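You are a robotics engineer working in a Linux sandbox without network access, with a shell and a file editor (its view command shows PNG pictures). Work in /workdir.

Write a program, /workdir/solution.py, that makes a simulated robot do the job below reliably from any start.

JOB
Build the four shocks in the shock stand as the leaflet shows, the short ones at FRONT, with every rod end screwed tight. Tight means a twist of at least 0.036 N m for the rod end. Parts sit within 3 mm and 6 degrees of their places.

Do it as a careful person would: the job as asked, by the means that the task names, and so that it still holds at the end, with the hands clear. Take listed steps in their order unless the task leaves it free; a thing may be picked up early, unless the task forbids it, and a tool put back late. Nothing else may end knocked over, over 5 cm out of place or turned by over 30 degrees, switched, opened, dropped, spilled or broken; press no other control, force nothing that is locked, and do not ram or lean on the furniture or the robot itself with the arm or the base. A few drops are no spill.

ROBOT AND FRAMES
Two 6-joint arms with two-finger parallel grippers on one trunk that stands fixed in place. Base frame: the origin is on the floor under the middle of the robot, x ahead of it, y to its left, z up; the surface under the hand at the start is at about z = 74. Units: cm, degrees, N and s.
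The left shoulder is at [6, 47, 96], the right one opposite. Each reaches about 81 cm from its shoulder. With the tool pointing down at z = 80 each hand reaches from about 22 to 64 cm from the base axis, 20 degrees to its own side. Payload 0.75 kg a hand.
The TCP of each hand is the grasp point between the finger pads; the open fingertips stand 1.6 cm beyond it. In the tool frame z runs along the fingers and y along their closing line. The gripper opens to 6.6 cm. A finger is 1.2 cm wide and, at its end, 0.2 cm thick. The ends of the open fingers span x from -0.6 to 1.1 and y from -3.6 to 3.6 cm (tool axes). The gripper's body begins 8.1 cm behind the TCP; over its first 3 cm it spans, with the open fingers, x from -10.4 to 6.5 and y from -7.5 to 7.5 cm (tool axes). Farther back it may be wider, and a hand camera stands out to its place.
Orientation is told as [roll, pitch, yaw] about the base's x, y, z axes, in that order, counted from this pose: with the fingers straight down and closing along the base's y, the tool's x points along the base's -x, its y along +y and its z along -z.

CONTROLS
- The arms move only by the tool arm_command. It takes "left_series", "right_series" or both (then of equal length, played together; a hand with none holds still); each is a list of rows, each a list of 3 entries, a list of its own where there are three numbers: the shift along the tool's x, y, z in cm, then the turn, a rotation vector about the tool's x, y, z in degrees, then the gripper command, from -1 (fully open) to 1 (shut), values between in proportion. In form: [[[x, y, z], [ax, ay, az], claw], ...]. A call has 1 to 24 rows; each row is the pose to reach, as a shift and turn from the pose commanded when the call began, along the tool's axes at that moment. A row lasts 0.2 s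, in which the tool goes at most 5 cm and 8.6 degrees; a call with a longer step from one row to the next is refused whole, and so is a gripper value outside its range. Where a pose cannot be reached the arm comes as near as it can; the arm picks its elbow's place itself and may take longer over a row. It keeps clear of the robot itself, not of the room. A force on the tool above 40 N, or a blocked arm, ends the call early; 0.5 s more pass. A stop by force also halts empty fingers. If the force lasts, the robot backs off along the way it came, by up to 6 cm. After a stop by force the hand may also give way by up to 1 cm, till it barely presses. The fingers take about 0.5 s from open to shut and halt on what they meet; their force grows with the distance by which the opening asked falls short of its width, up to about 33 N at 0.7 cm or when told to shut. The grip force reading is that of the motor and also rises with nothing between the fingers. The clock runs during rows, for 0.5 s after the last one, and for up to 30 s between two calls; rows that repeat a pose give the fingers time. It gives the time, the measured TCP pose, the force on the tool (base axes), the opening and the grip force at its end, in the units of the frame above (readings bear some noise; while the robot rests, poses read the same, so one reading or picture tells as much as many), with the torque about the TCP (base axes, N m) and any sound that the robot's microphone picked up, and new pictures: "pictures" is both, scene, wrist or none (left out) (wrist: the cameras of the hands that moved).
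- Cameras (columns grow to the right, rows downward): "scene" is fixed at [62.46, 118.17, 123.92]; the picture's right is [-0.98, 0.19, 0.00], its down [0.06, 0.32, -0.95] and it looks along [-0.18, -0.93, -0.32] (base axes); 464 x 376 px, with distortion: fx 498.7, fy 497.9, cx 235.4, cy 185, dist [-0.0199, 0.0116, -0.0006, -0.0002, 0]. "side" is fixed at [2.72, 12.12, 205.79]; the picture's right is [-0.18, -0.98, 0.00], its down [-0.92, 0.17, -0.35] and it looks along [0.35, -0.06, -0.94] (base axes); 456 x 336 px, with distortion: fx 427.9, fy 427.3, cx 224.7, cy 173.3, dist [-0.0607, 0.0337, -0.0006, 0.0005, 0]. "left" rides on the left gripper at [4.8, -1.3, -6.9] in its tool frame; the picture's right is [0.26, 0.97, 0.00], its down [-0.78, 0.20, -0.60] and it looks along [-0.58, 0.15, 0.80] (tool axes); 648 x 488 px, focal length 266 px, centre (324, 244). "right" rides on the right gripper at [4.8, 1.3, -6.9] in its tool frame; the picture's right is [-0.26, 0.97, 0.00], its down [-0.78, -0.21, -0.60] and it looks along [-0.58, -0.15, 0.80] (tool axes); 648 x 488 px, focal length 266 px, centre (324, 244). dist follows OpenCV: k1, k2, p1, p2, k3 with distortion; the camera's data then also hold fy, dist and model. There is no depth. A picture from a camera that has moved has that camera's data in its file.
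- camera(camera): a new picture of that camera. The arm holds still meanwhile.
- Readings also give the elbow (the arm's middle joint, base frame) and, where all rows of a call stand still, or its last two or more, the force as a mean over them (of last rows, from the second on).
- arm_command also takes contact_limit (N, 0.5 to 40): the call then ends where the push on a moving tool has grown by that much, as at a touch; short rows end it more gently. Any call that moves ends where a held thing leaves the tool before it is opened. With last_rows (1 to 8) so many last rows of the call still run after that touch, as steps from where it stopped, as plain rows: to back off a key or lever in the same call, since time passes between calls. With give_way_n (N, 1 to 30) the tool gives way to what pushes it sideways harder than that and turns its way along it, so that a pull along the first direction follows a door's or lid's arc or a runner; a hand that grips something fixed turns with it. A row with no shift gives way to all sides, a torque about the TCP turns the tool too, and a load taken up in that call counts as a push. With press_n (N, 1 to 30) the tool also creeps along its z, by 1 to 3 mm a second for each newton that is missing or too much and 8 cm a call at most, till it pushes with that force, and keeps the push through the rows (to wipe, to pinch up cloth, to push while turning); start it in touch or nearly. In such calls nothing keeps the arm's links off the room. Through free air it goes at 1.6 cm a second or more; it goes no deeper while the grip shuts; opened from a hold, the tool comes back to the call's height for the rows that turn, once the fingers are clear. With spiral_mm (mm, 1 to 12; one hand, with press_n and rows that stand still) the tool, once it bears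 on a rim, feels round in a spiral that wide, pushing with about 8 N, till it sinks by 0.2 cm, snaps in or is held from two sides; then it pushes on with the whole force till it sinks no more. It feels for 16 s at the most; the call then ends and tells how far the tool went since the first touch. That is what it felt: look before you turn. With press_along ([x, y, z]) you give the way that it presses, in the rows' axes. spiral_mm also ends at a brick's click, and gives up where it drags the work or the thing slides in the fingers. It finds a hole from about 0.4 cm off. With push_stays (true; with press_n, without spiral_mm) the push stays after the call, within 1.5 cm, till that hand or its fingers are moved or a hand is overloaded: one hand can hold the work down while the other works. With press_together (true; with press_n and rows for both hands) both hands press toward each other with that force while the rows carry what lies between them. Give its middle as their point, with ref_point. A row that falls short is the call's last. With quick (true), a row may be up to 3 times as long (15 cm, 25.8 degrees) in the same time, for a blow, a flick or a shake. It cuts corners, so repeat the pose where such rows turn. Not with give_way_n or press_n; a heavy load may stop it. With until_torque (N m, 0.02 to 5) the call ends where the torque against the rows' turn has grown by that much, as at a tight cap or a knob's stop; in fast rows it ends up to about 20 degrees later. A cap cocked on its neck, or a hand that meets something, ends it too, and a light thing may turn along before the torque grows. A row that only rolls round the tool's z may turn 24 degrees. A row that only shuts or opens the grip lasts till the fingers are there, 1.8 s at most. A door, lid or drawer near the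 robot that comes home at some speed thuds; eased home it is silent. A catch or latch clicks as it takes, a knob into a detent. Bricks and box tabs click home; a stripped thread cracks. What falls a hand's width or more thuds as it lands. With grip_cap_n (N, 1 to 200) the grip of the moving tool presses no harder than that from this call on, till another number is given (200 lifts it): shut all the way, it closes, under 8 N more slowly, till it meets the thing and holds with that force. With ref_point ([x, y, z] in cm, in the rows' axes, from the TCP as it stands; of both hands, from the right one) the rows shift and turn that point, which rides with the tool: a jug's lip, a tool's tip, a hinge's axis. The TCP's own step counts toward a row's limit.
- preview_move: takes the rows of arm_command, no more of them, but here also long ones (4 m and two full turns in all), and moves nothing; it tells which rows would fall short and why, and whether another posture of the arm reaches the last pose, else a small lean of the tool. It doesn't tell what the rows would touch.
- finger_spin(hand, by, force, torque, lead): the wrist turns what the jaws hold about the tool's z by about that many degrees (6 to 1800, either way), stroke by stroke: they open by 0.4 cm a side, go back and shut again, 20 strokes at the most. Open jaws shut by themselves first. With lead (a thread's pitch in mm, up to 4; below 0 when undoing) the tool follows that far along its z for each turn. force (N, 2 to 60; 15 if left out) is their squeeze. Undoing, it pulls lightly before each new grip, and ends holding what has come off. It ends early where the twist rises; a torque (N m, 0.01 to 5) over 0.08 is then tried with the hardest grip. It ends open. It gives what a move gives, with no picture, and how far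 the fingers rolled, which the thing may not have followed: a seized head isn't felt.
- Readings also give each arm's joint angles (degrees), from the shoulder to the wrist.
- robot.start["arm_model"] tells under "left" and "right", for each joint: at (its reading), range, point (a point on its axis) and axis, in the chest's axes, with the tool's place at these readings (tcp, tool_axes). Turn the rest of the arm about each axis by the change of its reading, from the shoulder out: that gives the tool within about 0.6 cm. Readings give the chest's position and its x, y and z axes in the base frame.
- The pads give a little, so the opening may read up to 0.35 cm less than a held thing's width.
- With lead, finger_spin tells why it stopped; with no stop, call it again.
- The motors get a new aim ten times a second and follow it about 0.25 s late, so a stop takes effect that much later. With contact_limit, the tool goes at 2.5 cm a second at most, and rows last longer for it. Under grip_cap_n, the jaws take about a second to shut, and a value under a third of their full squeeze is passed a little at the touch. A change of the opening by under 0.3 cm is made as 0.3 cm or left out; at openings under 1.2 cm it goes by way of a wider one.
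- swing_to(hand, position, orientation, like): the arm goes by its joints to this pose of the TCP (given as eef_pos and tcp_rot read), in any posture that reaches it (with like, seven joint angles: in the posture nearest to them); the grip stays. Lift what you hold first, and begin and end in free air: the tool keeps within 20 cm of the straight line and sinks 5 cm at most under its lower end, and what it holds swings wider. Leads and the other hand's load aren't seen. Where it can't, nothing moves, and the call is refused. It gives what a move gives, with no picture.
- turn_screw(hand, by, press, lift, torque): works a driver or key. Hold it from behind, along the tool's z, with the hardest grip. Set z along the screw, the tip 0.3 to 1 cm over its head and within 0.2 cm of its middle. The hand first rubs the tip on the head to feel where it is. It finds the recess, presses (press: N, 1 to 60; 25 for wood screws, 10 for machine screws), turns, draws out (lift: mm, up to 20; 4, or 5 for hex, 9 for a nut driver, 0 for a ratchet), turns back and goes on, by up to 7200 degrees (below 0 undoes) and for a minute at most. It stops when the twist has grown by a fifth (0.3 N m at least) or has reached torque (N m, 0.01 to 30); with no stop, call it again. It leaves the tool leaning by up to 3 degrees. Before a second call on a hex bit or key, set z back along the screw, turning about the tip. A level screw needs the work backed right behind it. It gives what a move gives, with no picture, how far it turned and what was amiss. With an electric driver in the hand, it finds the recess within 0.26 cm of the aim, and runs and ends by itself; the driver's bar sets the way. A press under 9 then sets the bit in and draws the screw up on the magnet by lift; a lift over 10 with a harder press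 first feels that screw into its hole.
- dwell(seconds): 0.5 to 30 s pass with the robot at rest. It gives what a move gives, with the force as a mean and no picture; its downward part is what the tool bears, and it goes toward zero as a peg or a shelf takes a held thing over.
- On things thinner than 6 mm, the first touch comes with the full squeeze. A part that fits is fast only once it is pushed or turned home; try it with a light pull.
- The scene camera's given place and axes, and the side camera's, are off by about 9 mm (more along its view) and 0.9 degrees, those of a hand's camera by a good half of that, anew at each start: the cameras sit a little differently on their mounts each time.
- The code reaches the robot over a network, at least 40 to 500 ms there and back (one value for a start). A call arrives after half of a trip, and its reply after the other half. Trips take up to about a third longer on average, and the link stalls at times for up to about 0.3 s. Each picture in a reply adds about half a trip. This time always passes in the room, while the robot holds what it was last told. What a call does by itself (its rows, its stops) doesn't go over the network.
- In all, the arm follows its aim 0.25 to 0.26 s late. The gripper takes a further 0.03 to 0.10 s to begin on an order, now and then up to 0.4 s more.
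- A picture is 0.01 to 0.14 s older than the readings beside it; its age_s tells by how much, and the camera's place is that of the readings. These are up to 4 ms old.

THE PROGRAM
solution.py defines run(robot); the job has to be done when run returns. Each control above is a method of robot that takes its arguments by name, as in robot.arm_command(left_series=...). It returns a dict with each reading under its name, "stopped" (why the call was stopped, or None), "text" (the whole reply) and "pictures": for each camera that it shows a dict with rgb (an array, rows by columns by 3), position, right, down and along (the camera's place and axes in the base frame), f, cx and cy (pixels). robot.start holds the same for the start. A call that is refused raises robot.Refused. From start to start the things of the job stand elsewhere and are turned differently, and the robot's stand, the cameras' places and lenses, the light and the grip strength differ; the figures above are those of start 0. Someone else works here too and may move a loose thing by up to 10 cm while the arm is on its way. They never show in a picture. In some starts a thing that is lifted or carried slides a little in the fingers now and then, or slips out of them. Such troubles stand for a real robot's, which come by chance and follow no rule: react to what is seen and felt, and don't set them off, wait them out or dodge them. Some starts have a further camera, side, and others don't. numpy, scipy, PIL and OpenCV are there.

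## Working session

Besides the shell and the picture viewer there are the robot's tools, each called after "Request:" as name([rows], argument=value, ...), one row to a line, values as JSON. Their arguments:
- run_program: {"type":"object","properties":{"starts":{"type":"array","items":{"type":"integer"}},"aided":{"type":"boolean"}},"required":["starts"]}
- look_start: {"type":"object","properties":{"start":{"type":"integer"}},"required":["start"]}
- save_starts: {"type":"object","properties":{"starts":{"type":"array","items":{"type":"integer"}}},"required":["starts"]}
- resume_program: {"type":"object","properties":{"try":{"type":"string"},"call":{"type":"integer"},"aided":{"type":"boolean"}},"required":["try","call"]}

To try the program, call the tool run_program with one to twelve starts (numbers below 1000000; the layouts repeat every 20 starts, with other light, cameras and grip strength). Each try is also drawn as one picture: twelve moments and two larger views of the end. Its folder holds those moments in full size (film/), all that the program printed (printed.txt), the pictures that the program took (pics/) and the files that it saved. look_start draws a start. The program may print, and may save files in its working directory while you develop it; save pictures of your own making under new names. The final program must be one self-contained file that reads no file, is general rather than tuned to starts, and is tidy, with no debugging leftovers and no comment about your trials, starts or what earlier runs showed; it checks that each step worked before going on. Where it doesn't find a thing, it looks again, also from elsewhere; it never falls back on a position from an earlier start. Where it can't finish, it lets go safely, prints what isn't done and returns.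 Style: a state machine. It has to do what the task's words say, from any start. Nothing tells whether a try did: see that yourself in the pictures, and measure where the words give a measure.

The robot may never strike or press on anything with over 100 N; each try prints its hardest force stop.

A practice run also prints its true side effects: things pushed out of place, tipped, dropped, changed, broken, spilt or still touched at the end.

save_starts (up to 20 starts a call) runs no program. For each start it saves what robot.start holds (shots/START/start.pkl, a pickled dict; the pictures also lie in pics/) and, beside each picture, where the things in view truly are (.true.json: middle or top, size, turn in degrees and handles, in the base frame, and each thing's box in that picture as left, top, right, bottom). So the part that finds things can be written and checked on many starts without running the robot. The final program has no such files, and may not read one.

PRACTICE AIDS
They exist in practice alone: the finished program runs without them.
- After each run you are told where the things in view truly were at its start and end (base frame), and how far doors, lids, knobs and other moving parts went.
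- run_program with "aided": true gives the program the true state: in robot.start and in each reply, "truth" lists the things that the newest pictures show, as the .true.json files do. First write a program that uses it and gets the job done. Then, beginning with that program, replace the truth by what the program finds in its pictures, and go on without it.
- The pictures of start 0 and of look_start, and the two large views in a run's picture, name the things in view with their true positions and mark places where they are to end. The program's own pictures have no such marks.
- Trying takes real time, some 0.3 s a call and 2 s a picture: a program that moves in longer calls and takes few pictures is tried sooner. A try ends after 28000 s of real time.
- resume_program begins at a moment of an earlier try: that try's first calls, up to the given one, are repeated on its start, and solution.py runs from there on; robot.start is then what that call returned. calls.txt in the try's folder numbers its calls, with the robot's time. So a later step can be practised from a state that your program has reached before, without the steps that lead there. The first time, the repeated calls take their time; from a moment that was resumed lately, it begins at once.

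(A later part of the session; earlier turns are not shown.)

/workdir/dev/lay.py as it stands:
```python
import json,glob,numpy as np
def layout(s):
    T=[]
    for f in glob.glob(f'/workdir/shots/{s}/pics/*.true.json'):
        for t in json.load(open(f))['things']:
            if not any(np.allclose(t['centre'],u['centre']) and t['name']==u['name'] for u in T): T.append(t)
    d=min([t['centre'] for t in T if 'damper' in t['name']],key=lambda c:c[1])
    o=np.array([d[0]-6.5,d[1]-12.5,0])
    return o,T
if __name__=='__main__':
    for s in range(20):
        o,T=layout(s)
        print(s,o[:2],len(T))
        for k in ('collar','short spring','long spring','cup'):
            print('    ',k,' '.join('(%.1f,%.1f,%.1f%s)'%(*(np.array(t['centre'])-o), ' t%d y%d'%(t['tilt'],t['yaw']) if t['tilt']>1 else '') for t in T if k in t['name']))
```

```bash
cd /workdir; cat src/50_world.py src/60_plan.py
```

```text
# ---------------------------------------------------------------------------------------------------------------------
# What is where
# ---------------------------------------------------------------------------------------------------------------------

FLOOR = Solids([box(*BOARD), box((-90, -120, 70), (90, 120, TABLE_Z)), box((-90, -90, 70), (90, WALL_Y, 150))])
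# The robot's own trunk, in the base frame.
TRUNK = Solids([np.array([[x, y, z] for x, z in ((-30, 70), (24, 70), (14, 97), (-30, 97)) for y in (-60, 60)], float)])
LEAFLET_WIDTH, LEAFLET_HEIGHT, LEAFLET_SLANT = 44.0, 23.0, 11.0


def tent(foot, low, high):
    """The standing leaflet, whose foot runs along the y axis of a pose."""
    section = ((0, 0), (LEAFLET_SLANT, LEAFLET_HEIGHT), (2.4 * LEAFLET_SLANT, 0))
    return Solids([foot.out_of([[x, y, z] for x, z in section for y in (low, high)])])


class World:
    """The loose parts, the mounted ones and the leaflet, kept up to date from the pictures."""

    def __init__(self):
        self.loose, self.mounted, self.views = [], [], []
        self.leaflet = tent(Pose([13, 0, TABLE_Z], np.eye(3)), -40, 40)

    def parts(self, *but):
        return sum((part.solids() for part in self.loose + self.mounted if part not in but), Solids())

    def cover(self, *but):
        return STAND + self.parts(*but)

    def views_of(self, part, most=7):
        """The newest picture that has the part in it, and the nearest of the others."""
        middle = part.middle()
        views = [view for view in self.views if view.depth(middle) < 45 and view.shows(middle[None])[0]]
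        return views[-1:] + sorted(views[:-1], key=lambda view: norm(view.camera.p - middle))[:most - 1]

    def take_in_survey(self, views):
        self.views, self.loose = views, []
        self._find_leaflet()
        for hole in RACK_HOLES:
            self.search_rack(hole)
        for view in views:
            self.search(view)
        for part in list(self.loose):
            votes = np.array([part.agreement(view, self.cover(part)) for view in self.views_of(part)] + [(0.5, 0.4)])
            if np.average(votes[:, 1], weights=votes[:, 0]) < 0.45:
                self.loose.remove(part)

    def take_in(self, view):
        """Follow or drop the loose parts that a new picture should show, and add those that are new."""
        self.views.append(view)
        del self.views[24:-16]
        for part in [part for part in self.loose if part.in_picture(view) and view.depth(part.middle()) < 32]:
            cover = self.cover(part)
            seen, share = part.agreement(view, cover)
            if seen > 0.5 and share < 0.6:
                moved = Part(part.kind, part.pose, part.spread)
                moved.fit([view], cover)
                share = moved.agreement(view, cover)[1]
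                if share > 0.6:
                    part.pose = moved.pose
                elif share < (0.35 if part.kind.paint else 0.25) and seen > 0.6:
                    self.loose.remove(part)
        self.search(view)
        for hole in RACK_HOLES:
            if self.cover().gap((hole + 4 * UP)[None]) > 0 and view.shows((hole + 4 * UP)[None])[0]:
                self.search_rack(hole, [view])
        missing = [kind for kind in DAMPERS if sum(part.kind is kind for part in self.loose + self.mounted) < 2]
        if missing:
            self.search_fallen(view, missing)

    def examine(self, part, view):
        """Fit a part to a close picture and to the older ones that agree. Returns whether it is there."""
        cover = self.cover(part)
        views = [view] + [old for old in self.views_of(part, 4) if old is not view and part.agreement(old, cover)[1] > 0.6]
        spins = range(0, 180, 30) if part.kind is ROD_END else [0]
        trials = [Part(part.kind, Pose(part.pose.p, part.pose.R @ rot_z(spin)), part.spread) for spin in spins]
        for trial in trials:
            trial.fit(views, cover)
        part.pose = max(trials, key=lambda trial: trial.borne_out([view] * 2 + views, cover)).pose
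        seen, share = part.agreement(view, cover)
        return seen > 0.15 and share > (0.5 if part.kind.paint else 0.42)

    def rise_on(self, seat, old, new):
        """By how much the shock under a seat has risen from one picture to the next; None if it is out of sight."""
        cover = self.cover(*[part for part in self.mounted if seat.is_under(part)])
        facing = seat.at(0.0, bearing(new.camera.p[:2] - seat.xy))
        coils = lathe([(z, LONG_SPRING.radius) for z in np.arange(SPRING_FOOT, seat.seated - 0.4, 0.08)])
        P = facing.out_of(coils[coils[:, 0] > 0.3])
        P = P[old.shows(P) & new.shows(P) & new.shows(P + UP) & ~cover.hide(P, new.camera.p, 0.2).any(0)]
        if len(P) < 80:
            return None
        colours = old.sample(old.project(P)[None])
        shifts = product(np.arange(-0.2, 0.21, 0.05), np.arange(-0.1, 1.01, 0.05))
        return min((np.abs(new.sample(new.project(P + facing.R @ [0, y, z])[None]) - colours).mean(), z) for y, z in shifts)[1]

    def seen_on(self, seat, yaws, views):
        """The part that best explains the pictures, at any height on a seat."""
        cover = self.cover(*[part for part in self.mounted if part.kind is seat.kind and seat.is_under(part)])
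        heights = np.arange(seat.seated, seat.entry + 0.3, 0.5)
        trials = [Part(seat.kind, seat.at(z, yaw), ON_SEAT) for z in heights for yaw in yaws]
        for trial in trials:
            trial.fit(views, cover)
            trial.support = trial.borne_out(views, cover) - 0.03 * (trial.pose.p[2] - seat.seated)
        return max(trials, key=lambda trial: trial.support)

    def search(self, view):
        """Try every patch of paint that is not well explained as a part; of rivals the better supported one stays."""
        verdicts = [(part, *part.agreement(view, self.cover(part))) for part in self.loose if part.kind not in DAMPERS]
        unsure = [part for part, seen, share in verdicts if seen > 0.3 and share < 0.75]
        known = view.fingers | view.mask_of(self.cover(*unsure), 0.15)
        for kind in KINDS[2:]:
            for hull in blobs(view, kind.paint, known):
                rivals = [part for part in unsure if part.kind.paint == kind.paint and part in self.loose
                          and overlap(part.silhouette(view), hull) > 0.3]
                cover = self.cover(*rivals)
                found = [part for part in guesses(kind, view, hull) if self._bears_out(part, view, cover)]
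                if found:
                    best = max(found, key=lambda part: part.support)
                    if all(self.weigh(part, cover) < best.support for part in rivals):
                        same = next((part for part in rivals if part.kind is kind), best)
                        same.pose, same.spread, same.support = best.pose, best.spread, best.support
                        self.loose = [part for part in self.loose if part not in rivals] + [same]

    def _bears_out(self, part, view, cover):
        if self.leaflet.hide(part.middle()[None], view.camera.p, -0.3).any():
            return False
        part.fit([view], cover)
        seen, share = part.agreement(view, cover)
        if seen < 0.45 or share < 0.5 or cover.gap(part.middle()[None]) < 0 or self.weigh(part, cover) < 0.35:
            return False
        return part.agreement(view, cover)[1] > 0.6 and (part.spread is RESTING or part.tilt() > 15)

    def weigh(self, part, cover, views=None):
        """Fit a part to its pictures; its support is about the number of those that bear it out."""
        views = views or self.views_of(part)
        part.fit(views, cover)
        votes = [seen * max(0.0, share - 0.4) / 0.6 for seen, share in (part.agreement(view, cover) for view in views)]
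        part.support = sum(votes) * (1.0 if part.tilt() < 5 else 0.85)
        return part.support

    def search_rack(self, hole, views=None):
        found = [Part(kind, Pose(hole, rot_z(90)), IN_HOLE) for kind in DAMPERS]
        best = max(found, key=lambda part: self.weigh(part, self.cover(), views) * (1.5 if part.kind.paint else 1.0))
        if best.support > (0.25 if views else 0.5):
            self.loose.append(best)

    def search_fallen(self, view, kinds):
        """Look for a damper of the given kinds that has fallen over."""
        cover = self.cover()
        trials = [part for bar in bars(view, view.fingers | view.mask_of(cover + self.leaflet, 0.1))
                  for part in fallen_guesses(view, *bar) if part.kind in kinds]
        for trial in trials:
            trial.fit([view], cover)
        best = max(trials, key=lambda part: part.borne_out([view], cover), default=None)
        if best and self._bears_out(best, view, cover):
            self.loose = [part for part in self.loose if part.support > 1 or best.solids().gap(part.middle()[None]) > 1]
            self.loose.append(best)

    def _find_leaflet(self):
        """Its foot is the line on the table behind which every picture is brighter."""
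        xs, ys = np.arange(10.5, 32, 0.25), np.arange(-45.0, 45.0)
        grid = np.stack(np.meshgrid(xs, ys, [TABLE_Z]), -1)[:, :, 0]
        votes, count = np.zeros(grid.shape[:2]), np.zeros(grid.shape[:2])
        for view in self.views:
            seen = (view.shows(grid.reshape(-1, 3)) & (view.depth(grid).ravel() < 50)).reshape(count.shape)
            level = np.log(view.sample(view.project(grid))[..., 0] + 10)
            both = seen[:, 2:] & seen[:, :-2]
            votes[:, 1:-1] += both * np.clip((level[:, 2:] - level[:, :-2] - 0.08) / 0.12, 0, 1)
            count[:, 1:-1] += both
        step = np.pad(votes / np.maximum(count, 1.5), ((0, 0), (1, 1)))
        lines = [(x, yaw) for x in xs for yaw in np.arange(-30, 30.1, 1.0)]
        columns = np.array([(x - xs[0] - ys * np.tan(np.radians(yaw))) / 0.25 + 1.5 for x, yaw in lines])
        along = step[np.arange(len(ys)), np.clip(columns, 0, len(xs) + 1).astype(int)]
        runs = cv2.blur(along ** 2, (int(LEAFLET_WIDTH) - 3, 1), borderType=cv2.BORDER_CONSTANT)
        best, middle = np.unravel_index(runs.argmax(), runs.shape)
        foot = ys[(along[best] > 0.5) & (np.abs(ys - ys[middle]) < LEAFLET_WIDTH / 2 + 2)]
        if len(foot) > 10:
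            x, yaw = lines[best]
            low, high = min(foot[0] - 1, foot[-1] - LEAFLET_WIDTH), max(foot[-1] + 1, foot[0] + LEAFLET_WIDTH)
            self.leaflet = tent(Pose([x - 0.15, 0, TABLE_Z], rot_z(yaw)), low, high)


# ---------------------------------------------------------------------------------------------------------------------
# Planning: grips, ways to a seat, paths, and where the other hand watches from
# ---------------------------------------------------------------------------------------------------------------------

DAMPER_FOOT, COLLAR_FOOT, SPRING_FOOT = 76.0, 78.3, 79.1
LEAST_ROOM = 0.3
SWING_OPENING = 2.2
ANY_SPIN = range(0, 360, 15)
RELAY_COST, NO_WAY = 2.0, 100.0


class Seat:
    """Where a part is to stand, or to lie. The heights are those of its foot: seated, the lowest and highest at which
    it may be let go, where the fit begins to guide it, and clear of everything. Yaws, if given, are the only ones."""

    def __init__(self, kind, xy, seated, lowest, highest, entry, clear, yaws=None, name=None, lying=False):
        self.kind, self.xy, self.yaws, self.name, self.lying = kind, np.array(xy), yaws, name, lying
        self.attitude = Pose([-kind.height / 2 * lying, 0, 0], rot_y(90 * lying))
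        self.seated, self.entry, self.clear = seated, entry, clear
        close_fit = not lying and (kind in DAMPERS or name is not None and kind in (CUP, ROD_END))
        self.play, self.push = 0.06 if close_fit else 0.15, 0.5 if close_fit and kind is not CUP else 0.05
        self.levels = np.linspace(lowest, highest, int((highest - lowest) / 0.6) + 2) if highest > lowest else [lowest]

    def at(self, z, yaw=0.0):
        return Pose(np.r_[self.xy, z], rot_z(yaw)) @ self.attitude

    def tool(self, held):
        """The tool's pose in the frame of the part that it holds; a lying part has the fingers come from above."""
        return Pose(held.p, held.R @ rot_z(bearing(held.R[2]) * self.lying)).inverse()

    def is_under(self, part):
        return norm(part.pose.p[:2] - self.xy) < 1.0


def leaflet_steps():
    """The seats of the stand, step by step: dampers, collars, springs, cups, rod ends."""
    columns = []
    for n, y in enumerate(SOCKET_Y):
        damper, spring = (SHORT_DAMPER, SHORT_SPRING) if y > 0 else (LONG_DAMPER, LONG_SPRING)
        shoulder, tip = DAMPER_FOOT + damper.bulk[2][1], DAMPER_FOOT + damper.height
        cup = SPRING_FOOT + spring.height - CUP.bulk[0][1]
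        heights = ((damper, DAMPER_FOOT, DAMPER_FOOT, DAMPER_FOOT, BLOCK[1, 2], RING_Z + 1.3, (-90, 90)),
                   (COLLAR, COLLAR_FOOT, COLLAR_FOOT + 0.3, shoulder - 1.1, shoulder, tip + 1.2, None),
                   (spring, SPRING_FOOT, SPRING_FOOT + 0.3, shoulder - 1.1, shoulder, tip + 1.2, None),
                   (CUP, cup, cup + 0.5, cup + 0.5, tip, tip + 1.2, None),
                   (ROD_END, tip - 0.5, tip - 0.1, tip - 0.1, tip, tip + 1.2, None))
        columns.append([Seat(kind, (0.0, y), *rest, "the %s of shock %d" % (kind.name, n + 1)) for kind, *rest in heights])
    return [list(step) for step in zip(*columns)]


class Grip:
    """The tool's pose in a part's frame. The pads' lowest corner is at the height tip, and the part's axis passes
    through the middle of as much of the pads as lies within rise above that, but at most past behind their ends."""

    def __init__(self, lean, tip, rise, width, spins=ANY_SPIN, cost=0.0, past=1.1):
        R, way = tool_axes(0, lean), -1 if lean < 0 else 1
        pad = PAD[PAD[:, 2] > -1.0] @ R.T
        section = way * pad[pad[:, 2] <= pad[:, 2].min() + rise, 0]
        middle = way * max((section.min() + section.max()) / 2, section.max() - past)
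        self.tool = Pose([-middle, 0, tip - pad[:, 2].min()], R)
        self.tip, self.width, self.spins = tip, width, spins
        self.cost = cost + abs(lean - 10) / 30 + 0.5 * (lean < 0) + max(0.0, abs(lean) - 60) / 5


@lru_cache(None)
def grips(kind):
    if kind in DAMPERS:
        holds = [(kind.height - 2.0, 1.1, 0.38), (kind.height - 1.3, 0.8, 0.38, ANY_SPIN, 1.5, 0.9),
                 (kind.bulk[2][1] - 3.0, 1.2, 1.96, ANY_SPIN, 4.0, 0.75), (kind.bulk[2][1] + 0.4, 1.1, 0.38, ANY_SPIN, 5.0, 0.55)]
    elif kind in SPRINGS:
        holds = [(kind.height - 2.5, 1.2, 2.56), (kind.height - 1.8, 0.9, 2.56, ANY_SPIN, 0.8),
                 (kind.height - 4.0, 1.2, 2.56, ANY_SPIN, 1.5)]
    elif kind is ROD_END:
        holds = [(1.25, 0.75, 0.62, (0, 180)), (0.45, 0.55, 1.1, ANY_SPIN, 3.0, 0.4)]
    else:
        holds = [(0.15, 0.35, 2.9) if kind is COLLAR else (0.2, 0.45, 2.7)]
    return sorted((Grip(lean, *hold) for hold in holds for lean in range(-85, 86, 5)), key=lambda grip: grip.cost)


def backed_off(pose):
    """From here a hand sees what it is about to take, or has just let go."""
< truncated lines 266-292 >
....seat.seated + rise, heading) @ self.grip.tool

    def swing(self, start, end, step, rise=0.0):
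        return [self.at(heading, rise) for heading in np.linspace(start, end, int(abs(end - start) / step) + 2)[1:]]


class Planner:
    """Plans for the world as it is when the planner is made."""

    def __init__(self, world, hands):
        self.world, self.hands = world, hands
        self.obstacles, self.pick = lru_cache(None)(self.obstacles), lru_cache(None)(self.pick)

    def obstacles(self, *but):
        return self.world.cover(*but) + self.world.leaflet + TRUNK.placed(self.hands[0].calibration.base())

    @staticmethod
    def room(hand, pose, opening, obstacles, floor=0.25, loaded=False):
        """How near a gripper comes to the obstacles; it may come nearer to the floor by the given amount."""
        points = hand.gripper.points(opening)
        if loaded and hand.load:
            points = np.vstack([points, hand.held.out_of(hand.load.kind.solids.points)])
        points = pose.out_of(points)
        return min(obstacles.gap(points), hand.gripper.solids(opening).gap(pose.into(obstacles.points)),
                   FLOOR.gap(points) + floor)

    @staticmethod
    def strain(hand, *poses):
        """A cost of reaching the poses; it is higher where something has gone wrong before."""
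        slack = 8.0
        for pose in poses:
            slack = min(slack, hand.slack(pose))
            if slack < 0:
                return NO_WAY
        mishaps = sum(norm(d[:3]) < 9 and norm(d[3:]) < 20 for d in (poses[0].minus(pose) for pose in hand.mishaps))
        return (8 - slack) / 4 + abs(wrap(heading_of(poses[0]) - hand.azimuth(poses[0].p))) / 60 + 2 * mishaps ** 2

    def pick(self, hand, part, grip, heading=None):
        """The best pose and opening for a grip on a part, with their cost. A heading, if given, is preferred."""
        options = []
        for frame, spin in product(part.frames(), grip.spins):
            if grip.spins is ANY_SPIN:
                spin += bearing(frame.R[2]) if part.tilt() > 5 else -bearing(frame.R[:, 0])
            pose = Pose(frame.p, frame.R @ rot_z(spin)) @ grip.tool
            if abs(pose.R[2, 1]) < (0.72 if part.tilt() > 60 else 0.17) and pose.R[2, 2] < -0.45:
                off = 0.0 if heading is None else abs(wrap(heading_of(pose) - heading)) / 15
                slant = 3 * abs(pose.R[2, 1]) + 3 * (abs(pose.R[2, 1]) > 0.17)
                options.append((self.strain(hand, pose, backed_off(pose)) + off + slant, pose))
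        best = NO_WAY, None, None
        for cost, pose in sorted(options, key=lambda option: option[0]):
            for extra, spare in ((0.0, 1.6), (1.0, 1.0)):
                if cost + extra >= best[0]:
                    break
                opening, obstacles = round(grip.width + spare, 1), self.obstacles(part)
                room = self.room(hand, pose, opening, obstacles, floor=0.25)
                if room > LEAST_ROOM and self.room(hand, backed_off(pose), opening, obstacles) > 2 * LEAST_ROOM \
                        and hand.gripper.body.gap(pose.into(part.solids().points)) > 2 * LEAST_ROOM:
                    tight = max(0.0, 1.0 - self.room(hand, pose, opening, obstacles, floor=1.0))
                    best = min(best, (cost + extra + 3 * tight, pose, opening), key=lambda option: option[0])
        return best

    def place(self, hand, part, held, width, seat, yaws=None):
        """The best yaw and level at which to let a held part go, with their cost."""
        tool, opening, obstacles = seat.tool(held), round(width + 1.0, 1), self.obstacles(part)
        ahead = hand.azimuth(np.r_[seat.xy, 0]) - heading_of(seat.attitude @ tool)
        options = [(self.strain(hand, seat.at(seat.clear, yaw) @ tool, seat.at(seat.levels[0], yaw) @ tool), yaw)
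                   for yaw in yaws or ahead + np.array(ANY_SPIN)]
        best = NO_WAY, None, None
        for cost, yaw in sorted(options):
            for level in seat.levels:
                fall = cost + 0.4 * (level - seat.levels[0])
                if fall >= best[0]:
                    break
                pose = seat.at(level, yaw) @ tool
                if self.room(hand, pose, opening, obstacles) > LEAST_ROOM:
                    tight = max(0.0, 0.9 - self.room(hand, pose, opening, obstacles, floor=1.0))
                    best = min(best, (fall + 3 * tight, yaw, level), key=lambda option: option[0])
        return best

    def _place_cost(self, hand, part, grip, seat):
        held = grip.tool.inverse()
        if not seat.yaws:
            return self.place(hand, part, held, grip.width, seat)[0]
        # How a damper's eye is turned shows only after it is lifted, so the hand needs leeway to turn it.
        ahead = hand.azimuth(np.r_[seat.xy, 0])
        costs = [self.place(hand, part, held, grip.width, seat, [ahead + off])[0] for off in (0, -25, 25)]
        return costs[0] + min(4.0, max(costs) - costs[0])

    def route(self, part, seat):
        """The cheapest way to take a part and put it on a seat with one grip."""
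        best = Route(part, seat)
        for grip, hand in product(grips(part.kind), self.hands):
            if grip.cost >= best.cost:
                break
            twist = wrap(bearing(part.pose.R[:, 0]) - 90, 180)
            heading = round(hand.azimuth(np.r_[seat.xy, 0]) + twist, -1) if seat.yaws and part.tilt() < 15 else None
            cost, pose, opening = self.pick(hand, part, grip, heading)
            if grip.cost + cost < best.cost:
                cost += grip.cost + self._place_cost(hand, part, grip, seat)
                best = Route(part, seat, cost, hand, grip, pose, opening) if cost < best.cost else best
        return best

    def rests(self, part):
        """Free places where a part can be left for a while. On the board it rests as it did, standing or lying."""
        kind, others, top = part.kind, self.world.cover(part), RACK[1, 2]
        lying = part.tilt() > 60 and kind.height > 2 * kind.radius
        rests = [Seat(kind, hole[:2], hole[2], hole[2], hole[2], top, top + 1.5) for hole in RACK_HOLES
                 if kind in DAMPERS and others.gap((hole + 4 * UP)[None]) > 0.5]
        if lying or kind not in DAMPERS:
            z, free = BOARD[1, 2] + kind.radius * lying, 3.2 + kind.height / 3 * lying
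            rests += [Seat(kind, (x, y), z, z + 0.05, z + 0.05, z + 0.3, z + 2.5, lying=lying)
                      for x in (-8.2, -12.0, 7.0, 0.0) for y in np.arange(-28.0, 29.0, 4.0)
                      if others.gap(np.array([[x, y, BOARD[1, 2] + 0.5]])) > free and (x < 7 or not lying)]
        return rests

    def supposing(self, route):
        """A planner for when a route has been gone, and the part as it is then."""
        part, seat, world = route.part, route.seat, copy(self.world)
        yaw = self.place(route.hand, part, route.grip.tool.inverse(), route.grip.width, seat)[1]
        moved = Part(part.kind, seat.at(seat.seated, yaw or 0.0))
        world.loose, world.mounted = [other for other in world.loose if other is not part], world.mounted + [moved]
        return Planner(world, self.hands), moved

    def relay(self, part, seat):
        """The first leg of the cheapest way to a seat by way of a rest, with the cost of the whole way."""
        ways = [Route(part, seat)]
        for rest in sorted(self.rests(part), key=lambda rest: norm(rest.xy - seat.xy) + norm(rest.xy - part.pose.p[:2])):
            first = self.route(part, rest)
            if first.hand:
                planner, moved = self.supposing(first)
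                first.cost += planner.route(moved, seat).cost + RELAY_COST
                ways += [first] * int(first.cost < NO_WAY)
            if len(ways) > 4:
                break
        return min(ways, key=lambda way: way.cost)

    def _pairs(self, seats):
        """The routes that together fill the seats best, the easiest first. Some may lack a hand."""
        parts = [part for part in self.world.loose if part.kind in [seat.kind for seat in seats]]
        routes = {(part, seat): self.route(part, seat) for part in parts for seat in seats if part.kind is seat.kind}
        costs = np.array([[min(routes[part, seat].cost, 20 + norm(part.pose.p[:2] - seat.xy) / 10) + part.doubt()
                           if (part, seat) in routes else NO_WAY for seat in seats] for part in parts])
        pairs = sorted(zip(*linear_sum_assignment(costs.reshape(-1, len(seats)))), key=lambda pair: costs[pair])
        return [routes[parts[i], seats[j]] for i, j in pairs if costs[i, j] < NO_WAY]

    def _in_good_order(self, seats):
        """A standing damper may bar the way to the next socket. Returns how few seats need stay empty, and the first
        route toward that."""
        best = len(seats), None
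        for route in self._pairs(seats) if seats else []:
            if route.hand and best[0]:
                rest = [seat for seat in seats if seat is not route.seat]
                empty = self.supposing(route)[0]._in_good_order(rest)[0]
                best = (empty, route) if empty < best[0] else best
        return best

    def next_route(self, seats):
        """What to do next toward filling the seats, or None."""
        first = self._in_good_order(seats)[1] if seats[0].kind in DAMPERS else None
        for route in [first] if first else self._pairs(seats):
            if not route.hand or route.cost > 7.0 and not route.part.failures:
                route = min(route, self.relay(route.part, route.seat), key=lambda way: way.cost)
            if route.hand:
                return route
        return None

    def path(self, hand, goal, other, opening=0.0):
        """Joint angles that take a hand to a pose over all that stands in the way, or None."""
        start, obstacles = hand.pose(), self.obstacles(hand.load) + other
        opening = round(max(opening, hand.opening, (1 - hand.claw) * FULL_OPENING / 2), 1)
        ends = [(end, self.room(hand, end, opening, obstacles, 0.0, True)) for end in (start, goal)]

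        def surplus(q):
            pose = hand.calibration.tool(q)
            need = min([2.0] + [room - 0.15 + 0.3 * norm(pose.minus(end) * [1, 1, 0, 0.15, 0.15, 0.15]) for end, room in ends])
            return self.room(hand, pose, opening, obstacles, 0.0, True) - need

        best, most = None, -0.8
        for back, height in product((0, 6), (0, 83, 86, 89, 92, 95, 99, 104, 110)):
            if 0 < height < min(start.p[2], goal.p[2]):
                continue
            rise, fall = (self._way_up(hand, end, back * (not hand.load), height) for end in (start, goal))
            if any(q is None for q in rise + fall):
                continue
            path = rise[1:] + rise[1:][-1:] + hand.joint_path(rise[-1], fall[-1]) + (fall[::-1] if len(fall) > 1 else [])
            least = min(surplus(q) for a, b in zip([hand.q] + path, path) for q in ((a + b) / 2, b))
            if least >= 0:
                return path
            if least > most:
                best, most = path, least
        return best

    def _way_up(self, hand, pose, back, height):
        """Joint angles from a pose back along the fingers, then up to a height."""
        poses = [pose]
        if back and pose.p[2] < 95:
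            poses += pose.line_to(pose.shifted(-back * pose.R[:, 2]), 2.2)
        if poses[-1].p[2] < height - 0.5:
            poses += poses[-1].line_to(self.raised(hand, poses[-1], height), 2.2)
        return [hand.calibration.joints(pose) for pose in poses]

    @staticmethod
    def raised(hand, pose, height):
        """The pose lifted to a height, and drawn in toward the shoulder as far as reach demands."""
        inward = -rot_z(hand.azimuth(pose.p))[:, 0]
        lifted = [pose.shifted((height - pose.p[2]) * UP + k * inward) for k in range(12)]
        return next((up for up in lifted if hand.slack(up) > -3), pose)

    def watch(self, hand, worker, low):
        """A hand's path to where it sees the foot of the worker's load from the side, and stays clear of the worker
        down to the pose low. The path is empty if the present pose is nearly as good, and None if there is none."""
        pose, part = worker.pose(), worker.load
        points = (pose @ worker.held).out_of(part.kind.points[part.kind.points[:, 2] < 1.4])
        target, body = points.mean(0), worker.gripper.solids(round(worker.opening + 1.0, 1))
        busy, obstacles = body.placed(pose) + body.placed(low), self.obstacles(part)
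        own_ray, wanted = target - worker.calibration.camera(worker.q).p, 18 if part.kind in DAMPERS else 33
        options = [(-0.8, hand.pose())]
        for distance, off, rise in product((16, 19, 22, 26, 31, 36), (0, -15, 15, -30, 30, -50, 50), (-8, 0, 12)):
            R = tool_axes(hand.azimuth(target) + off, 75 - wanted - rise)
            options.append((abs(off) / 60, hand.looking(target, R, distance, 135)))
        ranked = []
        for cost, option in options:
            camera = option @ hand.calibration.lens()
            ray, (x, y, z) = target - camera.p, camera.into(target)
            if z > 10 and abs(x / z) < 0.6 and -0.7 < y / z < -0.25 and hand.slack(option) > -1:
                hidden = (body.placed(pose) + obstacles).hide(points, camera.p, 0.1).any(0).mean()
                ranked.append((cost + norm(ray) / 6 + abs(between(ray, -UP) - 90 + wanted) / 10 + 4 * hidden
                               + max(0.0, abs(between(ray, own_ray) - 90) - 25) / 8, option))
        for _, option in sorted(ranked, key=lambda option: option[0]):
            if self.room(hand, option, FULL_OPENING, obstacles, 0.0) > 1.5 \
                    and self.room(hand, option, FULL_OPENING, busy, 50.0) > 3.0:
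                path = [] if option is options[0][1] else self.path(hand, option, worker.solids(), FULL_OPENING)
                if path is not None:
                    return path
        return None

    def strokes(self, part, seat):
        """The quickest strokes with which to screw a rod end down."""
        options, obstacles = [], self.obstacles(part)
        for hand, lean in product(self.hands, range(0, 56, 5)):
            strokes, ahead = Strokes(hand, seat, lean), hand.azimuth(part.pose.p)

            def free(off):
                pose = strokes.at(ahead + off)
                return hand.slack(pose.shifted(2 * UP)) > 0 and self.room(hand, pose, SWING_OPENING, obstacles) > 0.35

            ends = [next((off for off in range(0, way * 130, way * 5) if not free(off)), way * 130) for way in (1, -1)]
            strokes.first, strokes.last = ahead + ends[0] - 10, ahead + ends[1] + 10
            if strokes.first - strokes.last > 25:
                options.append((1 / strokes.step + 3 / (strokes.first - strokes.last) + lean / 5000, strokes))
        if not options:
            raise Trouble("no hand can turn " + seat.name)
        return min(options, key=lambda option: option[0])[1]
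```

```bash
cd /workdir; cat dev/job.py dev/off.py dev/ed.py build.py dev/drop.py
```

```text
# ---- dev wrappers for the job ----
STOP_AFTER = globals().get('STOP_AFTER', 99); RESUME = globals().get('RESUME')
MOST_SETBACKS = globals().get('SETBACKS', 6)
def print(*a, **k):
    import builtins
    builtins.print(*a, **k) if k or not str(a[0]).startswith('Not done') else builtins.print(str(a[0])[:90])
def _wrap(cls, name, after):
    f = getattr(cls, name)
    def g(self, *a, **k):
        r = f(self, *a, **k); after(self, r, *a, **k); return r
    g.__name__ = name; setattr(cls, name, g)
def _fj(h, r, path, **k):
    t = h.calibration.tool(path[-1]); rp = h.reply
    say('   move', h.side[0], len(path), 'to', t.p, 'miss', h.pose().minus(t)[:3], 'dq', h.q - path[-1], 'F', rp[h.side + '_contact_force'], 'T', rp[h.side + '_torque'], 'op', h.opening, rp[h.side + '_finger_force'], rp.get('sound') or '')
    pickle.dump((BOT.n, h.side, path, h.q), open('moves.pkl', 'ab'))
_wrap(Hand, 'follow_joints', _fj)
_wrap(Hand, 'set_opening', lambda h, r, o: say('   opening', h.side[0], o, '->', h.opening, h.reply[h.side + '_finger_force'], h.reply.get('sound') or ''))
_wrap(Hand, 'settle', lambda h, r, goal, point, **k: say('   settled', h.side[0], h.pose().out_of(point) - goal.out_of(point), h.pose().minus(goal)[3:]))
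def _truth(job, near, r=3.5):
    T = BOT.truth or []; o = ORIGIN
    if o is None: return ''
    return ['%s %s y%s t%s' % (t['name'], np.array(t['centre']) - o, t.get('yaw'), t.get('tilt')) for t in T if norm((np.array(t['centre']) - o - near)[:2]) < r]
ORIGIN = None
VIEWS = []
def _look(job, v, hand):
    VIEWS.append(v); say('   look', hand.side[0], v.located, v.quality[0], '%.2f' % v.quality[1], v.camera.minus(hand.calibration.camera(v.q)))
_wrap(Job, 'look', _look)
def _ml(job, r, hand, views):
    p = Part(hand.load.kind, hand.pose() @ hand.held); nominal = job.route.grip.tool.inverse(); c = job.world.cover()
    say('   load', r, 'mid', p.middle(), 'yaw %.0f tilt %.1f' % (bearing(p.pose.R[:, 0]), p.tilt()), 'slid', hand.held.p - nominal.p, 'agree', np.array([p.agreement(v, c) for v in views]).ravel(), _truth(job, p.middle(), 1.5))
    checkpoint((p, views, c), 'load')
_wrap(Job, '_measure_load', _ml)
def _ex(w, r, part, view):
    say('   examine', r, part.kind.name, part.middle(), 'yaw %.0f tilt %.1f' % (bearing(part.pose.R[:, 0]), part.tilt()), np.array(part.agreement(view, w.cover(part))), _truth(None, part.middle(), 1.5))
    checkpoint((part, [view], w.cover(part)), 'examine')
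_wrap(World, 'examine', _ex)
_wrap(Job, '_has_caught', lambda j, r, hand, seat: say('   CAUGHT', r, _truth(j, np.r_[seat.xy, 0], 1.5)))
_wrap(World, 'rise_on', lambda w, r, *a: say('   rise', r))
_wrap(World, 'seen_on', lambda w, r, *a: globals().__setitem__('SEEN', r))
_wrap(Job, 'setback', lambda j, r, reason: say('SETBACK', reason))
def _state(name):
    f = getattr(Job, name)
    def g(job):
        global ORIGIN
        say('==', name); t0 = time.process_time(); r0 = time.time()
        if name in ('choose', 'run_down', 'tighten', 'insert', 'carry', 'pick', 'recover'): checkpoint((job, ORIGIN), name + '_')
        if name == 'choose' and (len(job.filled) >= STOP_AFTER) and not job.slack_rod_ends(): return job.finish
        r = f(job)
        if name == 'survey':
            for p in job.world.loose: say('   ', p.kind.name, p.middle(), 'tilt %.0f sup %.1f' % (p.tilt(), p.support))
            say('   leaflet', job.world.leaflet.corners[0][:2, :2].ravel())
        if name == 'choose' and r == job.approach:
            x = job.route; say('ROUTE', x.hand.side, x.part.kind.name, x.part.middle(), '->', x.seat.xy, x.seat.name, 'cost %.1f lean %.0f' % (x.cost, np.degrees(np.arctan2(-x.grip.tool.R[2, 0], -x.grip.tool.R[2, 2]))), 'cpu %.1f' % (time.process_time() - t0))
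        if name == 'check':
            b = SEEN; say('CHECK', b.kind.name, b.pose.p - job.route.seat.at(job.route.seat.seated).p, 'tilt %.1f sup %.2f' % (b.tilt(), b.support), 'tries', job.tries, _truth(job, b.middle(), 1.5))
            checkpoint((b, VIEWS[-2:], job.world.cover(job.route.part)), 'check')
        if name == 'run_down': x = job.strokes; say('STROKES', x.hand.side, 'span %.0f step %.0f' % (x.first - x.last, x.step), 'real %.0f' % (time.time() - r0))
        if name == 'tighten': 
            say('TIGHT', len(job.tight), SEEN.pose.p - job.strokes.seat.at(job.strokes.seat.seated).p, 'sup %.2f' % SEEN.support)
            if BOT.truth:
                BOT.camera(camera='scene'); say('   TRUE', ['%s y%s t%s' % (np.array(t['centre']) - ORIGIN, t['yaw'], t['tilt']) for t in BOT.truth if 'damper' in t['name']])
        return r
    g.__name__ = name; setattr(Job, name, g)
for _n in 'find_stand survey choose search approach pick carry insert release check put_aside lose run_down tighten recover finish'.split(): _state(_n)
def experiment(robot):
    global ORIGIN
    if RESUME:
        job, ORIGIN = restore(RESUME)
        for h in job.hands: h.__dict__.setdefault('mishaps', [])
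        job.__dict__.setdefault('turns', dict.fromkeys(job.steps[-1], 0.0)); job.__dict__.setdefault('tighten_tries', dict.fromkeys(job.steps[-1], 0))
        job.setbacks = 0; new = leaflet_steps()
        for a, b in zip(sum(job.steps, []), sum(new, [])): a.__dict__.update(b.__dict__)
        exec(globals().get('PATCH', ''))
        job.run(getattr(job, os.path.basename(RESUME)[5:-5]))
        return
    d = [t['centre'] for t in BOT.truth or [] if 'damper' in t['name']]
    if len(d) == 4: d = min(d, key=lambda c: c[1]); ORIGIN = np.array([d[0] - 6.5, d[1] - 12.5, 0])
    job = Job(robot); job.run(job.find_stand)
import sys,glob,pickle,time,os; sys.path.insert(0,'/workdir/dev')
from rd import readlog
exec(''.join(open(f).read() for f in sorted(glob.glob('/workdir/src/[0-9]*.py'))))
np.set_printoptions(precision=2,suppress=True,linewidth=200)
class Rb: pass
def start_of(s):
    rb=Rb(); rb.start=pickle.load(open(f'/workdir/shots/{s%20}/start.pkl','rb')); return rb
def loadviews(d):
    out=[]; f=open(d+'/views.pkl','rb')
    while True:
        try: out.append(pickle.load(f))
        except EOFError: return out
def img(d,n,side): return cv2.imread('%s/p/%04d_%s.png'%(d,n,side))[:,:,::-1].copy()
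def proj(cam,P):
    X=cam.into(P); return X[...,:2]/np.maximum(X[...,2:],.3)*265.9+[323.5,243.5]
class Zoom:
    def __init__(s,im,box,k,gamma=.6):
        s.b,s.k=np.array(box),k
        z=cv2.resize(im[box[1]:box[3],box[0]:box[2]].astype(np.uint8),None,fx=k,fy=k,interpolation=cv2.INTER_CUBIC); s.im=np.ascontiguousarray((255*(z/255.)**gamma).astype(np.uint8))
    def xy(s,uv): return np.rint(np.clip(((np.asarray(uv)+.5-s.b[:2])*s.k-.5)*8,-1e6,1e6)).astype(np.int32)
    def dots(s,uv,c=(0,255,0),r=1):
        for p in s.xy(uv).reshape(-1,2): cv2.circle(s.im,tuple(map(int,p)),int(r*8),c,-1,cv2.LINE_AA,3)
    def hull(s,uv,c=(0,255,0)): cv2.polylines(s.im,[cv2.convexHull(s.xy(uv))],True,c,1,cv2.LINE_AA,3)
    def line(s,uv,c=(0,255,0),closed=False): cv2.polylines(s.im,[s.xy(uv)],closed,c,1,cv2.LINE_AA,3)
    def text(s,t): cv2.putText(s.im,t,(3,12),0,.42,(255,255,0),1,cv2.LINE_AA)
def sheet(ims,cols,out='/workdir/v/m.png'):
    ims=[getattr(i,'im',i) for i in ims]; h=max(i.shape[0] for i in ims); w=max(i.shape[1] for i in ims)
    W=np.zeros((h*((len(ims)+cols-1)//cols),w*cols,3),np.uint8)
    for k,i in enumerate(ims): W[k//cols*h:k//cols*h+i.shape[0],k%cols*w:k%cols*w+i.shape[1]]=i
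    cv2.imwrite(out,W[:,:,::-1])
exec(open('/workdir/dev/log.py').read())
from lay import layout
def ck(d,name=''):
    return restore(sorted(glob.glob(f'/workdir/runs/{d}/ck/*{name}*'))[-1])
def draw(view,part,cover,half=45,k=3,reach=2):
    c=view.project(part.middle()); c=np.clip(np.rint(c).astype(int),half,view.size-half)
    z=Zoom(np.clip(view.rgb*view.gain,0,255),(c[0]-half,c[1]-half,c[0]+half,c[1]+half),k,.8)
    local,n,pc=part.outline(view); z.dots(view.project(part.pose.out_of(local)),(255,0,255),.7)
    local,uv,n,sought,seen=part._match(view,cover,reach)
    if len(uv): z.dots(uv,(0,255,0),.9)
    z.text('%.2f %.2f'%part.agreement(view,cover)); return z
def truth_part(s,name,i):
    o,T=layout(s%20); t=[t for t in T if name in t['name']][i]; kind=[k for k in KINDS if k.name in t['name']][0]
    R=rot_z(t['yaw']+(90 if t['tilt']>80 else 0))@rot_y(t['tilt']); return Part(kind,Pose(np.array(t['centre'])-o-R@kind.middle,R))
def sub(f,a,b,n=1):
    f=f if f.startswith('/') else '/workdir/'+([x for x in __import__('glob').glob('src/%s*'%f,root_dir='/workdir')] or [f])[0]
    s=open(f).read(); c=s.count(a); assert c>=1,(f,a); assert n==0 or c==1,(f,a,c); open(f,'w').write(s.replace(a,b))
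#!/usr/bin/env python3
"""build.py            -> final solution.py (src only)
   build.py dev/x.py.. -> src + dev/log.py + the given files"""
import sys, glob
files = sorted(glob.glob('/workdir/src/[0-9]*.py'))
extra = [a for a in sys.argv[1:] if a.endswith('.py')]
sets = [a for a in sys.argv[1:] if '=' in a]
text = ''.join(open(f).read() for f in files)
if len(sys.argv) > 1:
    text += '\n\n' + open('/workdir/dev/log.py').read() + '\n' + '\n'.join(sets) + '\n' + ''.join('\n' + open(f).read() for f in extra)
compile(text, 'solution.py', 'exec')
open('/workdir/solution.py', 'w').write(text)
print(len(text.splitlines()), 'lines')

# injected drops: DROPS = list of (kind name part, fraction of the way), used one after the other
DROPS = list(globals().get('DROPS', []))
_fj0 = Hand.follow_joints
def _fjd(h, path, **k):
    if h.load and DROPS and DROPS[0][0] in h.load.kind.name and len(path) > 10 and not getattr(h.load, 'tested', 0):
        f = DROPS.pop(0)[1]
        _fj0(h, path[:max(1, int(f * len(path)))], **k)
        say('DROP', h.load.kind.name, 'at', (h.pose() @ h.held).p)
        h.set_opening(h.opening + 1.5); h.set_opening(0.0); raise Trouble('injected drop')
    return _fj0(h, path, **k)
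Hand.follow_joints = _fjd
def _after_search(job, r):
    say('   loose', ['%s %s t%.0f y%.0f s%.1f' % (p.kind.name, p.middle(), p.tilt(), bearing(p.pose.R[:, 2]), p.support) for p in job.world.loose if p.tilt() > 5], 'TRUE', ['%s %s y%s t%s' % (t['name'], np.array(t['centre']) - ORIGIN, t['yaw'], t['tilt']) for t in BOT.truth or [] if t.get('tilt', 0) > 5])
    checkpoint((job, ORIGIN), 'searched')
_wrap(Job, 'search', _after_search)
```

```bash
cd /workdir; sed -n '/^def backed_off/,/^class Planner/p' src/60_plan.py; cat dev/log.py; cd runs/018_start43; ls; grep -n "SETBACK\|^.*ROUTE" log.txt | cut -c1-170 | tail -40
```

```text
def backed_off(pose):
    """From here a hand sees what it is about to take, or has just let go."""
    return pose.shifted(4.0 * UP - 3.5 * pose.R[:, 2])


def heading_of(pose):
    return bearing(pose.R[:, 1]) - 90.0


class Route:
    """One part's way to a seat: the hand, its grip, and its pose and opening for taking the part."""

    def __init__(self, part, seat, cost=NO_WAY, hand=None, grip=None, pose=None, opening=None):
        self.cost, self.hand, self.part, self.seat = cost, hand, part, seat
        self.grip, self.pose, self.opening = grip, pose, opening
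        self.misfits, self.stops = 0.0, 0


class Strokes:
    """How a hand swings about the axis of a rod end, from the first heading to the last, in steps of some degrees."""

    def __init__(self, hand, seat, lean):
        self.hand, self.seat, self.grip = hand, seat, Grip(lean, 0.3, 0.55, 1.0)
        self.point = self.grip.tool.into(UP * self.grip.tip)
        self.step = np.clip(6 / np.sin(np.radians(lean + 1)), 8, 23)
        self.first = self.last = None

    def at(self, heading, rise=0.0):
        return self.seat.at(self.seat.seated + rise, heading) @ self.grip.tool

    def swing(self, start, end, step, rise=0.0):
        return [self.at(heading, rise) for heading in np.linspace(start, end, int(abs(end - start) / step) + 2)[1:]]


class Planner:
# ---- development harness ----
import pickle, traceback, time, sys, os, io
np.set_printoptions(precision=2, suppress=True, linewidth=220)
FILES = {}
class Proxy:
    def __init__(s, robot):
        s._r = robot; s.start = robot.start; s.Refused = robot.Refused; s.n = 0; s.truth = robot.start.get('truth'); s.keep = []
        s.f = open('log.pkl', 'wb'); s.txt = open('log.txt', 'w'); s.t = robot.start.get('t', 0); s._put('start', {}, robot.start)
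    def _put(s, name, kw, rep):
        if isinstance(rep, dict):
            s.t = rep.get('t', s.t); s.truth = rep.get('truth') or s.truth
            for c, p in (rep.get('pictures') or {}).items():
                if c in ('left', 'right'):
                    os.makedirs('p', exist_ok=True); f = 'p/%04d_%s.png' % (s.n, c); cv2.imwrite(f, p['rgb'][:, :, ::-1], [cv2.IMWRITE_PNG_COMPRESSION, 1])
                    FILES[id(p['rgb'])] = f; s.keep.append(p['rgb'])
            rep = dict(rep); rep['pictures'] = {c: {k: v for k, v in p.items() if k != 'rgb'} for c, p in (rep.get('pictures') or {}).items()}
        pickle.dump((s.n, name, kw, rep), s.f); s.f.flush()
    def __getattr__(s, name):
        f = getattr(s._r, name)
        def call(**kw):
            s.n += 1
            try: rep = f(**kw)
            except s.Refused as e:
                s._put(name, kw, str(e)); say('REFUSED', name, e); raise
            s._put(name, kw, rep)
            if rep.get('stopped'): say('stopped:', rep['stopped'])
            return rep
        return call
BOT = None
def say(*a):
    if BOT: print('[%d %.0f]' % (BOT.n, BOT.t), *a, file=BOT.txt, flush=True)
    else: print(*a)
class _P(pickle.Pickler):
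    def persistent_id(s, o):
        if o is BOT: return 'robot'
        if isinstance(o, np.ndarray):
            if id(o) in FILES: return 'file:' + FILES[id(o)]
            if o.dtype == bool and o.shape == (488, 648): return ('mask', cv2.imencode('.png', o.astype(np.uint8))[1].tobytes())
        if type(o).__name__ == 'Kind': return 'kind:' + o.name
    def reducer_override(s, o):
        if isinstance(o, type) and globals().get(o.__name__) is o and o.__module__ == Proxy.__module__: return (eval, ('CLASS:' + o.__name__,))
        return NotImplemented
class _U(pickle.Unpickler):
    def persistent_load(s, i):
        if i == 'robot': return BOT
        if i[0] == 'mask': return cv2.imdecode(np.frombuffer(i[1], np.uint8), 0) > 0
        if i.startswith('kind:'): return [k for k in KINDS if k.name == i[5:]][0]
        f = os.path.join(s.folder, i[5:]); im = cv2.imread(f)[:, :, ::-1].copy(); FILES[id(im)] = f; KEEP.append(im); return im
    def find_class(s, m, n):
        if n == 'eval': return lambda t: globals()[t[6:]]
        return super().find_class(m, n)
KEEP = []
def checkpoint(obj, name):
    os.makedirs('ck', exist_ok=True)
    with open('ck/%04d_%s.pkl' % (BOT.n, name), 'wb') as f: _P(f).dump((BOT.n, obj))
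def restore(path):
    u = _U(open(path, 'rb')); u.folder = os.path.dirname(os.path.dirname(os.path.abspath(path))); n, obj = u.load()
    if BOT: BOT.n = n
    return obj
def run(robot):
    global BOT
    BOT = Proxy(robot); t0 = time.time()
    try: experiment(BOT)
    except Exception:
        say(traceback.format_exc()); print(traceback.format_exc()[-600:])
    say('end; real %.0f s, cpu %.0f s' % (time.time() - t0, time.process_time()))
calls.txt
ck
film
film.png
log.pkl
log.txt
moves.pkl
p
pics
printed.txt
solution.py
66:[47 89] ROUTE right long damper [ 6.5  12.51 81.22] -> [ 0.  -7.2] the long damper of shock 4 cost 1.1 lean 25 cpu 4.6
102:[68 131] ROUTE right short damper [ 6.47 18.01 80.45] -> [0.  2.4] the short damper of shock 2 cost 1.5 lean 30 cpu 2.6
143:[95 178] ROUTE left short damper [ 6.51 29.02 80.43] -> [0.  7.2] the short damper of shock 1 cost 2.0 lean 45 cpu 1.4
194:[128 231] ROUTE right long damper [ 6.49 23.52 81.21] -> [ 0.  -2.4] the long damper of shock 3 cost 6.6 lean 35 cpu 0.6
255:[169 304] ROUTE right long damper [ 6.68 12.57 81.25] -> [ 0.  -2.4] the long damper of shock 3 cost 1.3 lean 25 cpu 0.1
288:[189 341] ROUTE right collar [-15.43  28.94  75.3 ] -> [ 0.  -7.2] the collar of shock 4 cost 1.0 lean 20 cpu 1.5
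325:[213 390] ROUTE left collar [-5.36 41.15 74.4 ] -> [0.  7.2] the collar of shock 1 cost 2.0 lean 40 cpu 0.7
337:[219 402] SETBACK the fingers missed a collar
341:[221 405] ROUTE left collar [-5.38 41.12 74.4 ] -> [0.  7.2] the collar of shock 1 cost 2.1 lean 40 cpu 0.8
345:[224 416] SETBACK a collar is not where it was
347:[224 416] ROUTE left collar [-1.24 36.13 74.4 ] -> [0.  7.2] the collar of shock 1 cost 1.9 lean 40 cpu 0.7
379:[243 448] ROUTE left collar [-18.98  38.02  74.4 ] -> [0.  2.4] the collar of shock 2 cost 7.0 lean 50 cpu 0.3
411:[261 480] ROUTE right collar [-11.52  16.4   75.3 ] -> [0.  2.4] the collar of shock 2 cost 1.1 lean 0 cpu 0.8
446:[282 522] ROUTE right collar [-12.13  27.92  75.38] -> [ 0.  -2.4] the collar of shock 3 cost 2.7 lean 20 cpu 0.4
480:[302 562] ROUTE right short spring [ -1.49 -16.51  77.9 ] -> [0.  2.4] the short spring of shock 2 cost 0.8 lean 10 cpu 1.6
512:[320 599] ROUTE right long spring [  4.28 -37.34  75.28] -> [ 0.  -2.4] the long spring of shock 3 cost 3.8 lean 50 cpu 1.3
546:[342 640] ROUTE right long spring [ 15.12 -34.84  75.28] -> [ 0.  -7.2] the long spring of shock 4 cost 5.7 lean -50 cpu 0.8
580:[364 680] ROUTE right short spring [13.79 -4.51 75.27] -> [0.  7.2] the short spring of shock 1 cost 6.9 lean -60 cpu 0.4
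614:[386 729] ROUTE right cup [-12.23   7.06  75.35] -> [0.  2.4] the cup of shock 2 cost 1.0 lean 10 cpu 1.1
647:[406 762] ROUTE right cup [ -5.83 -21.5   75.35] -> [ 0.  -7.2] the cup of shock 4 cost 1.2 lean 5 cpu 0.8
782:[495 874] SETBACK a cup will not go in
784:[495 874] SETBACK there is no place to put a cup down
912:[581 976] SETBACK a cup will not go in
914:[581 976] SETBACK there is no place to put a cup down
1038:[663 1072] SETBACK a cup will not go in
1040:[663 1072] SETBACK there is no place to put a cup down
1043:[663 1072] SETBACK there is no place to put a cup down
1166:[744 1168] SETBACK a cup will not go in
1168:[744 1168] SETBACK there is no place to put a cup down
1293:[827 1267] SETBACK a cup will not go in
1295:[827 1267] SETBACK there is no place to put a cup down
1298:[827 1267] SETBACK there is no place to put a cup down
```

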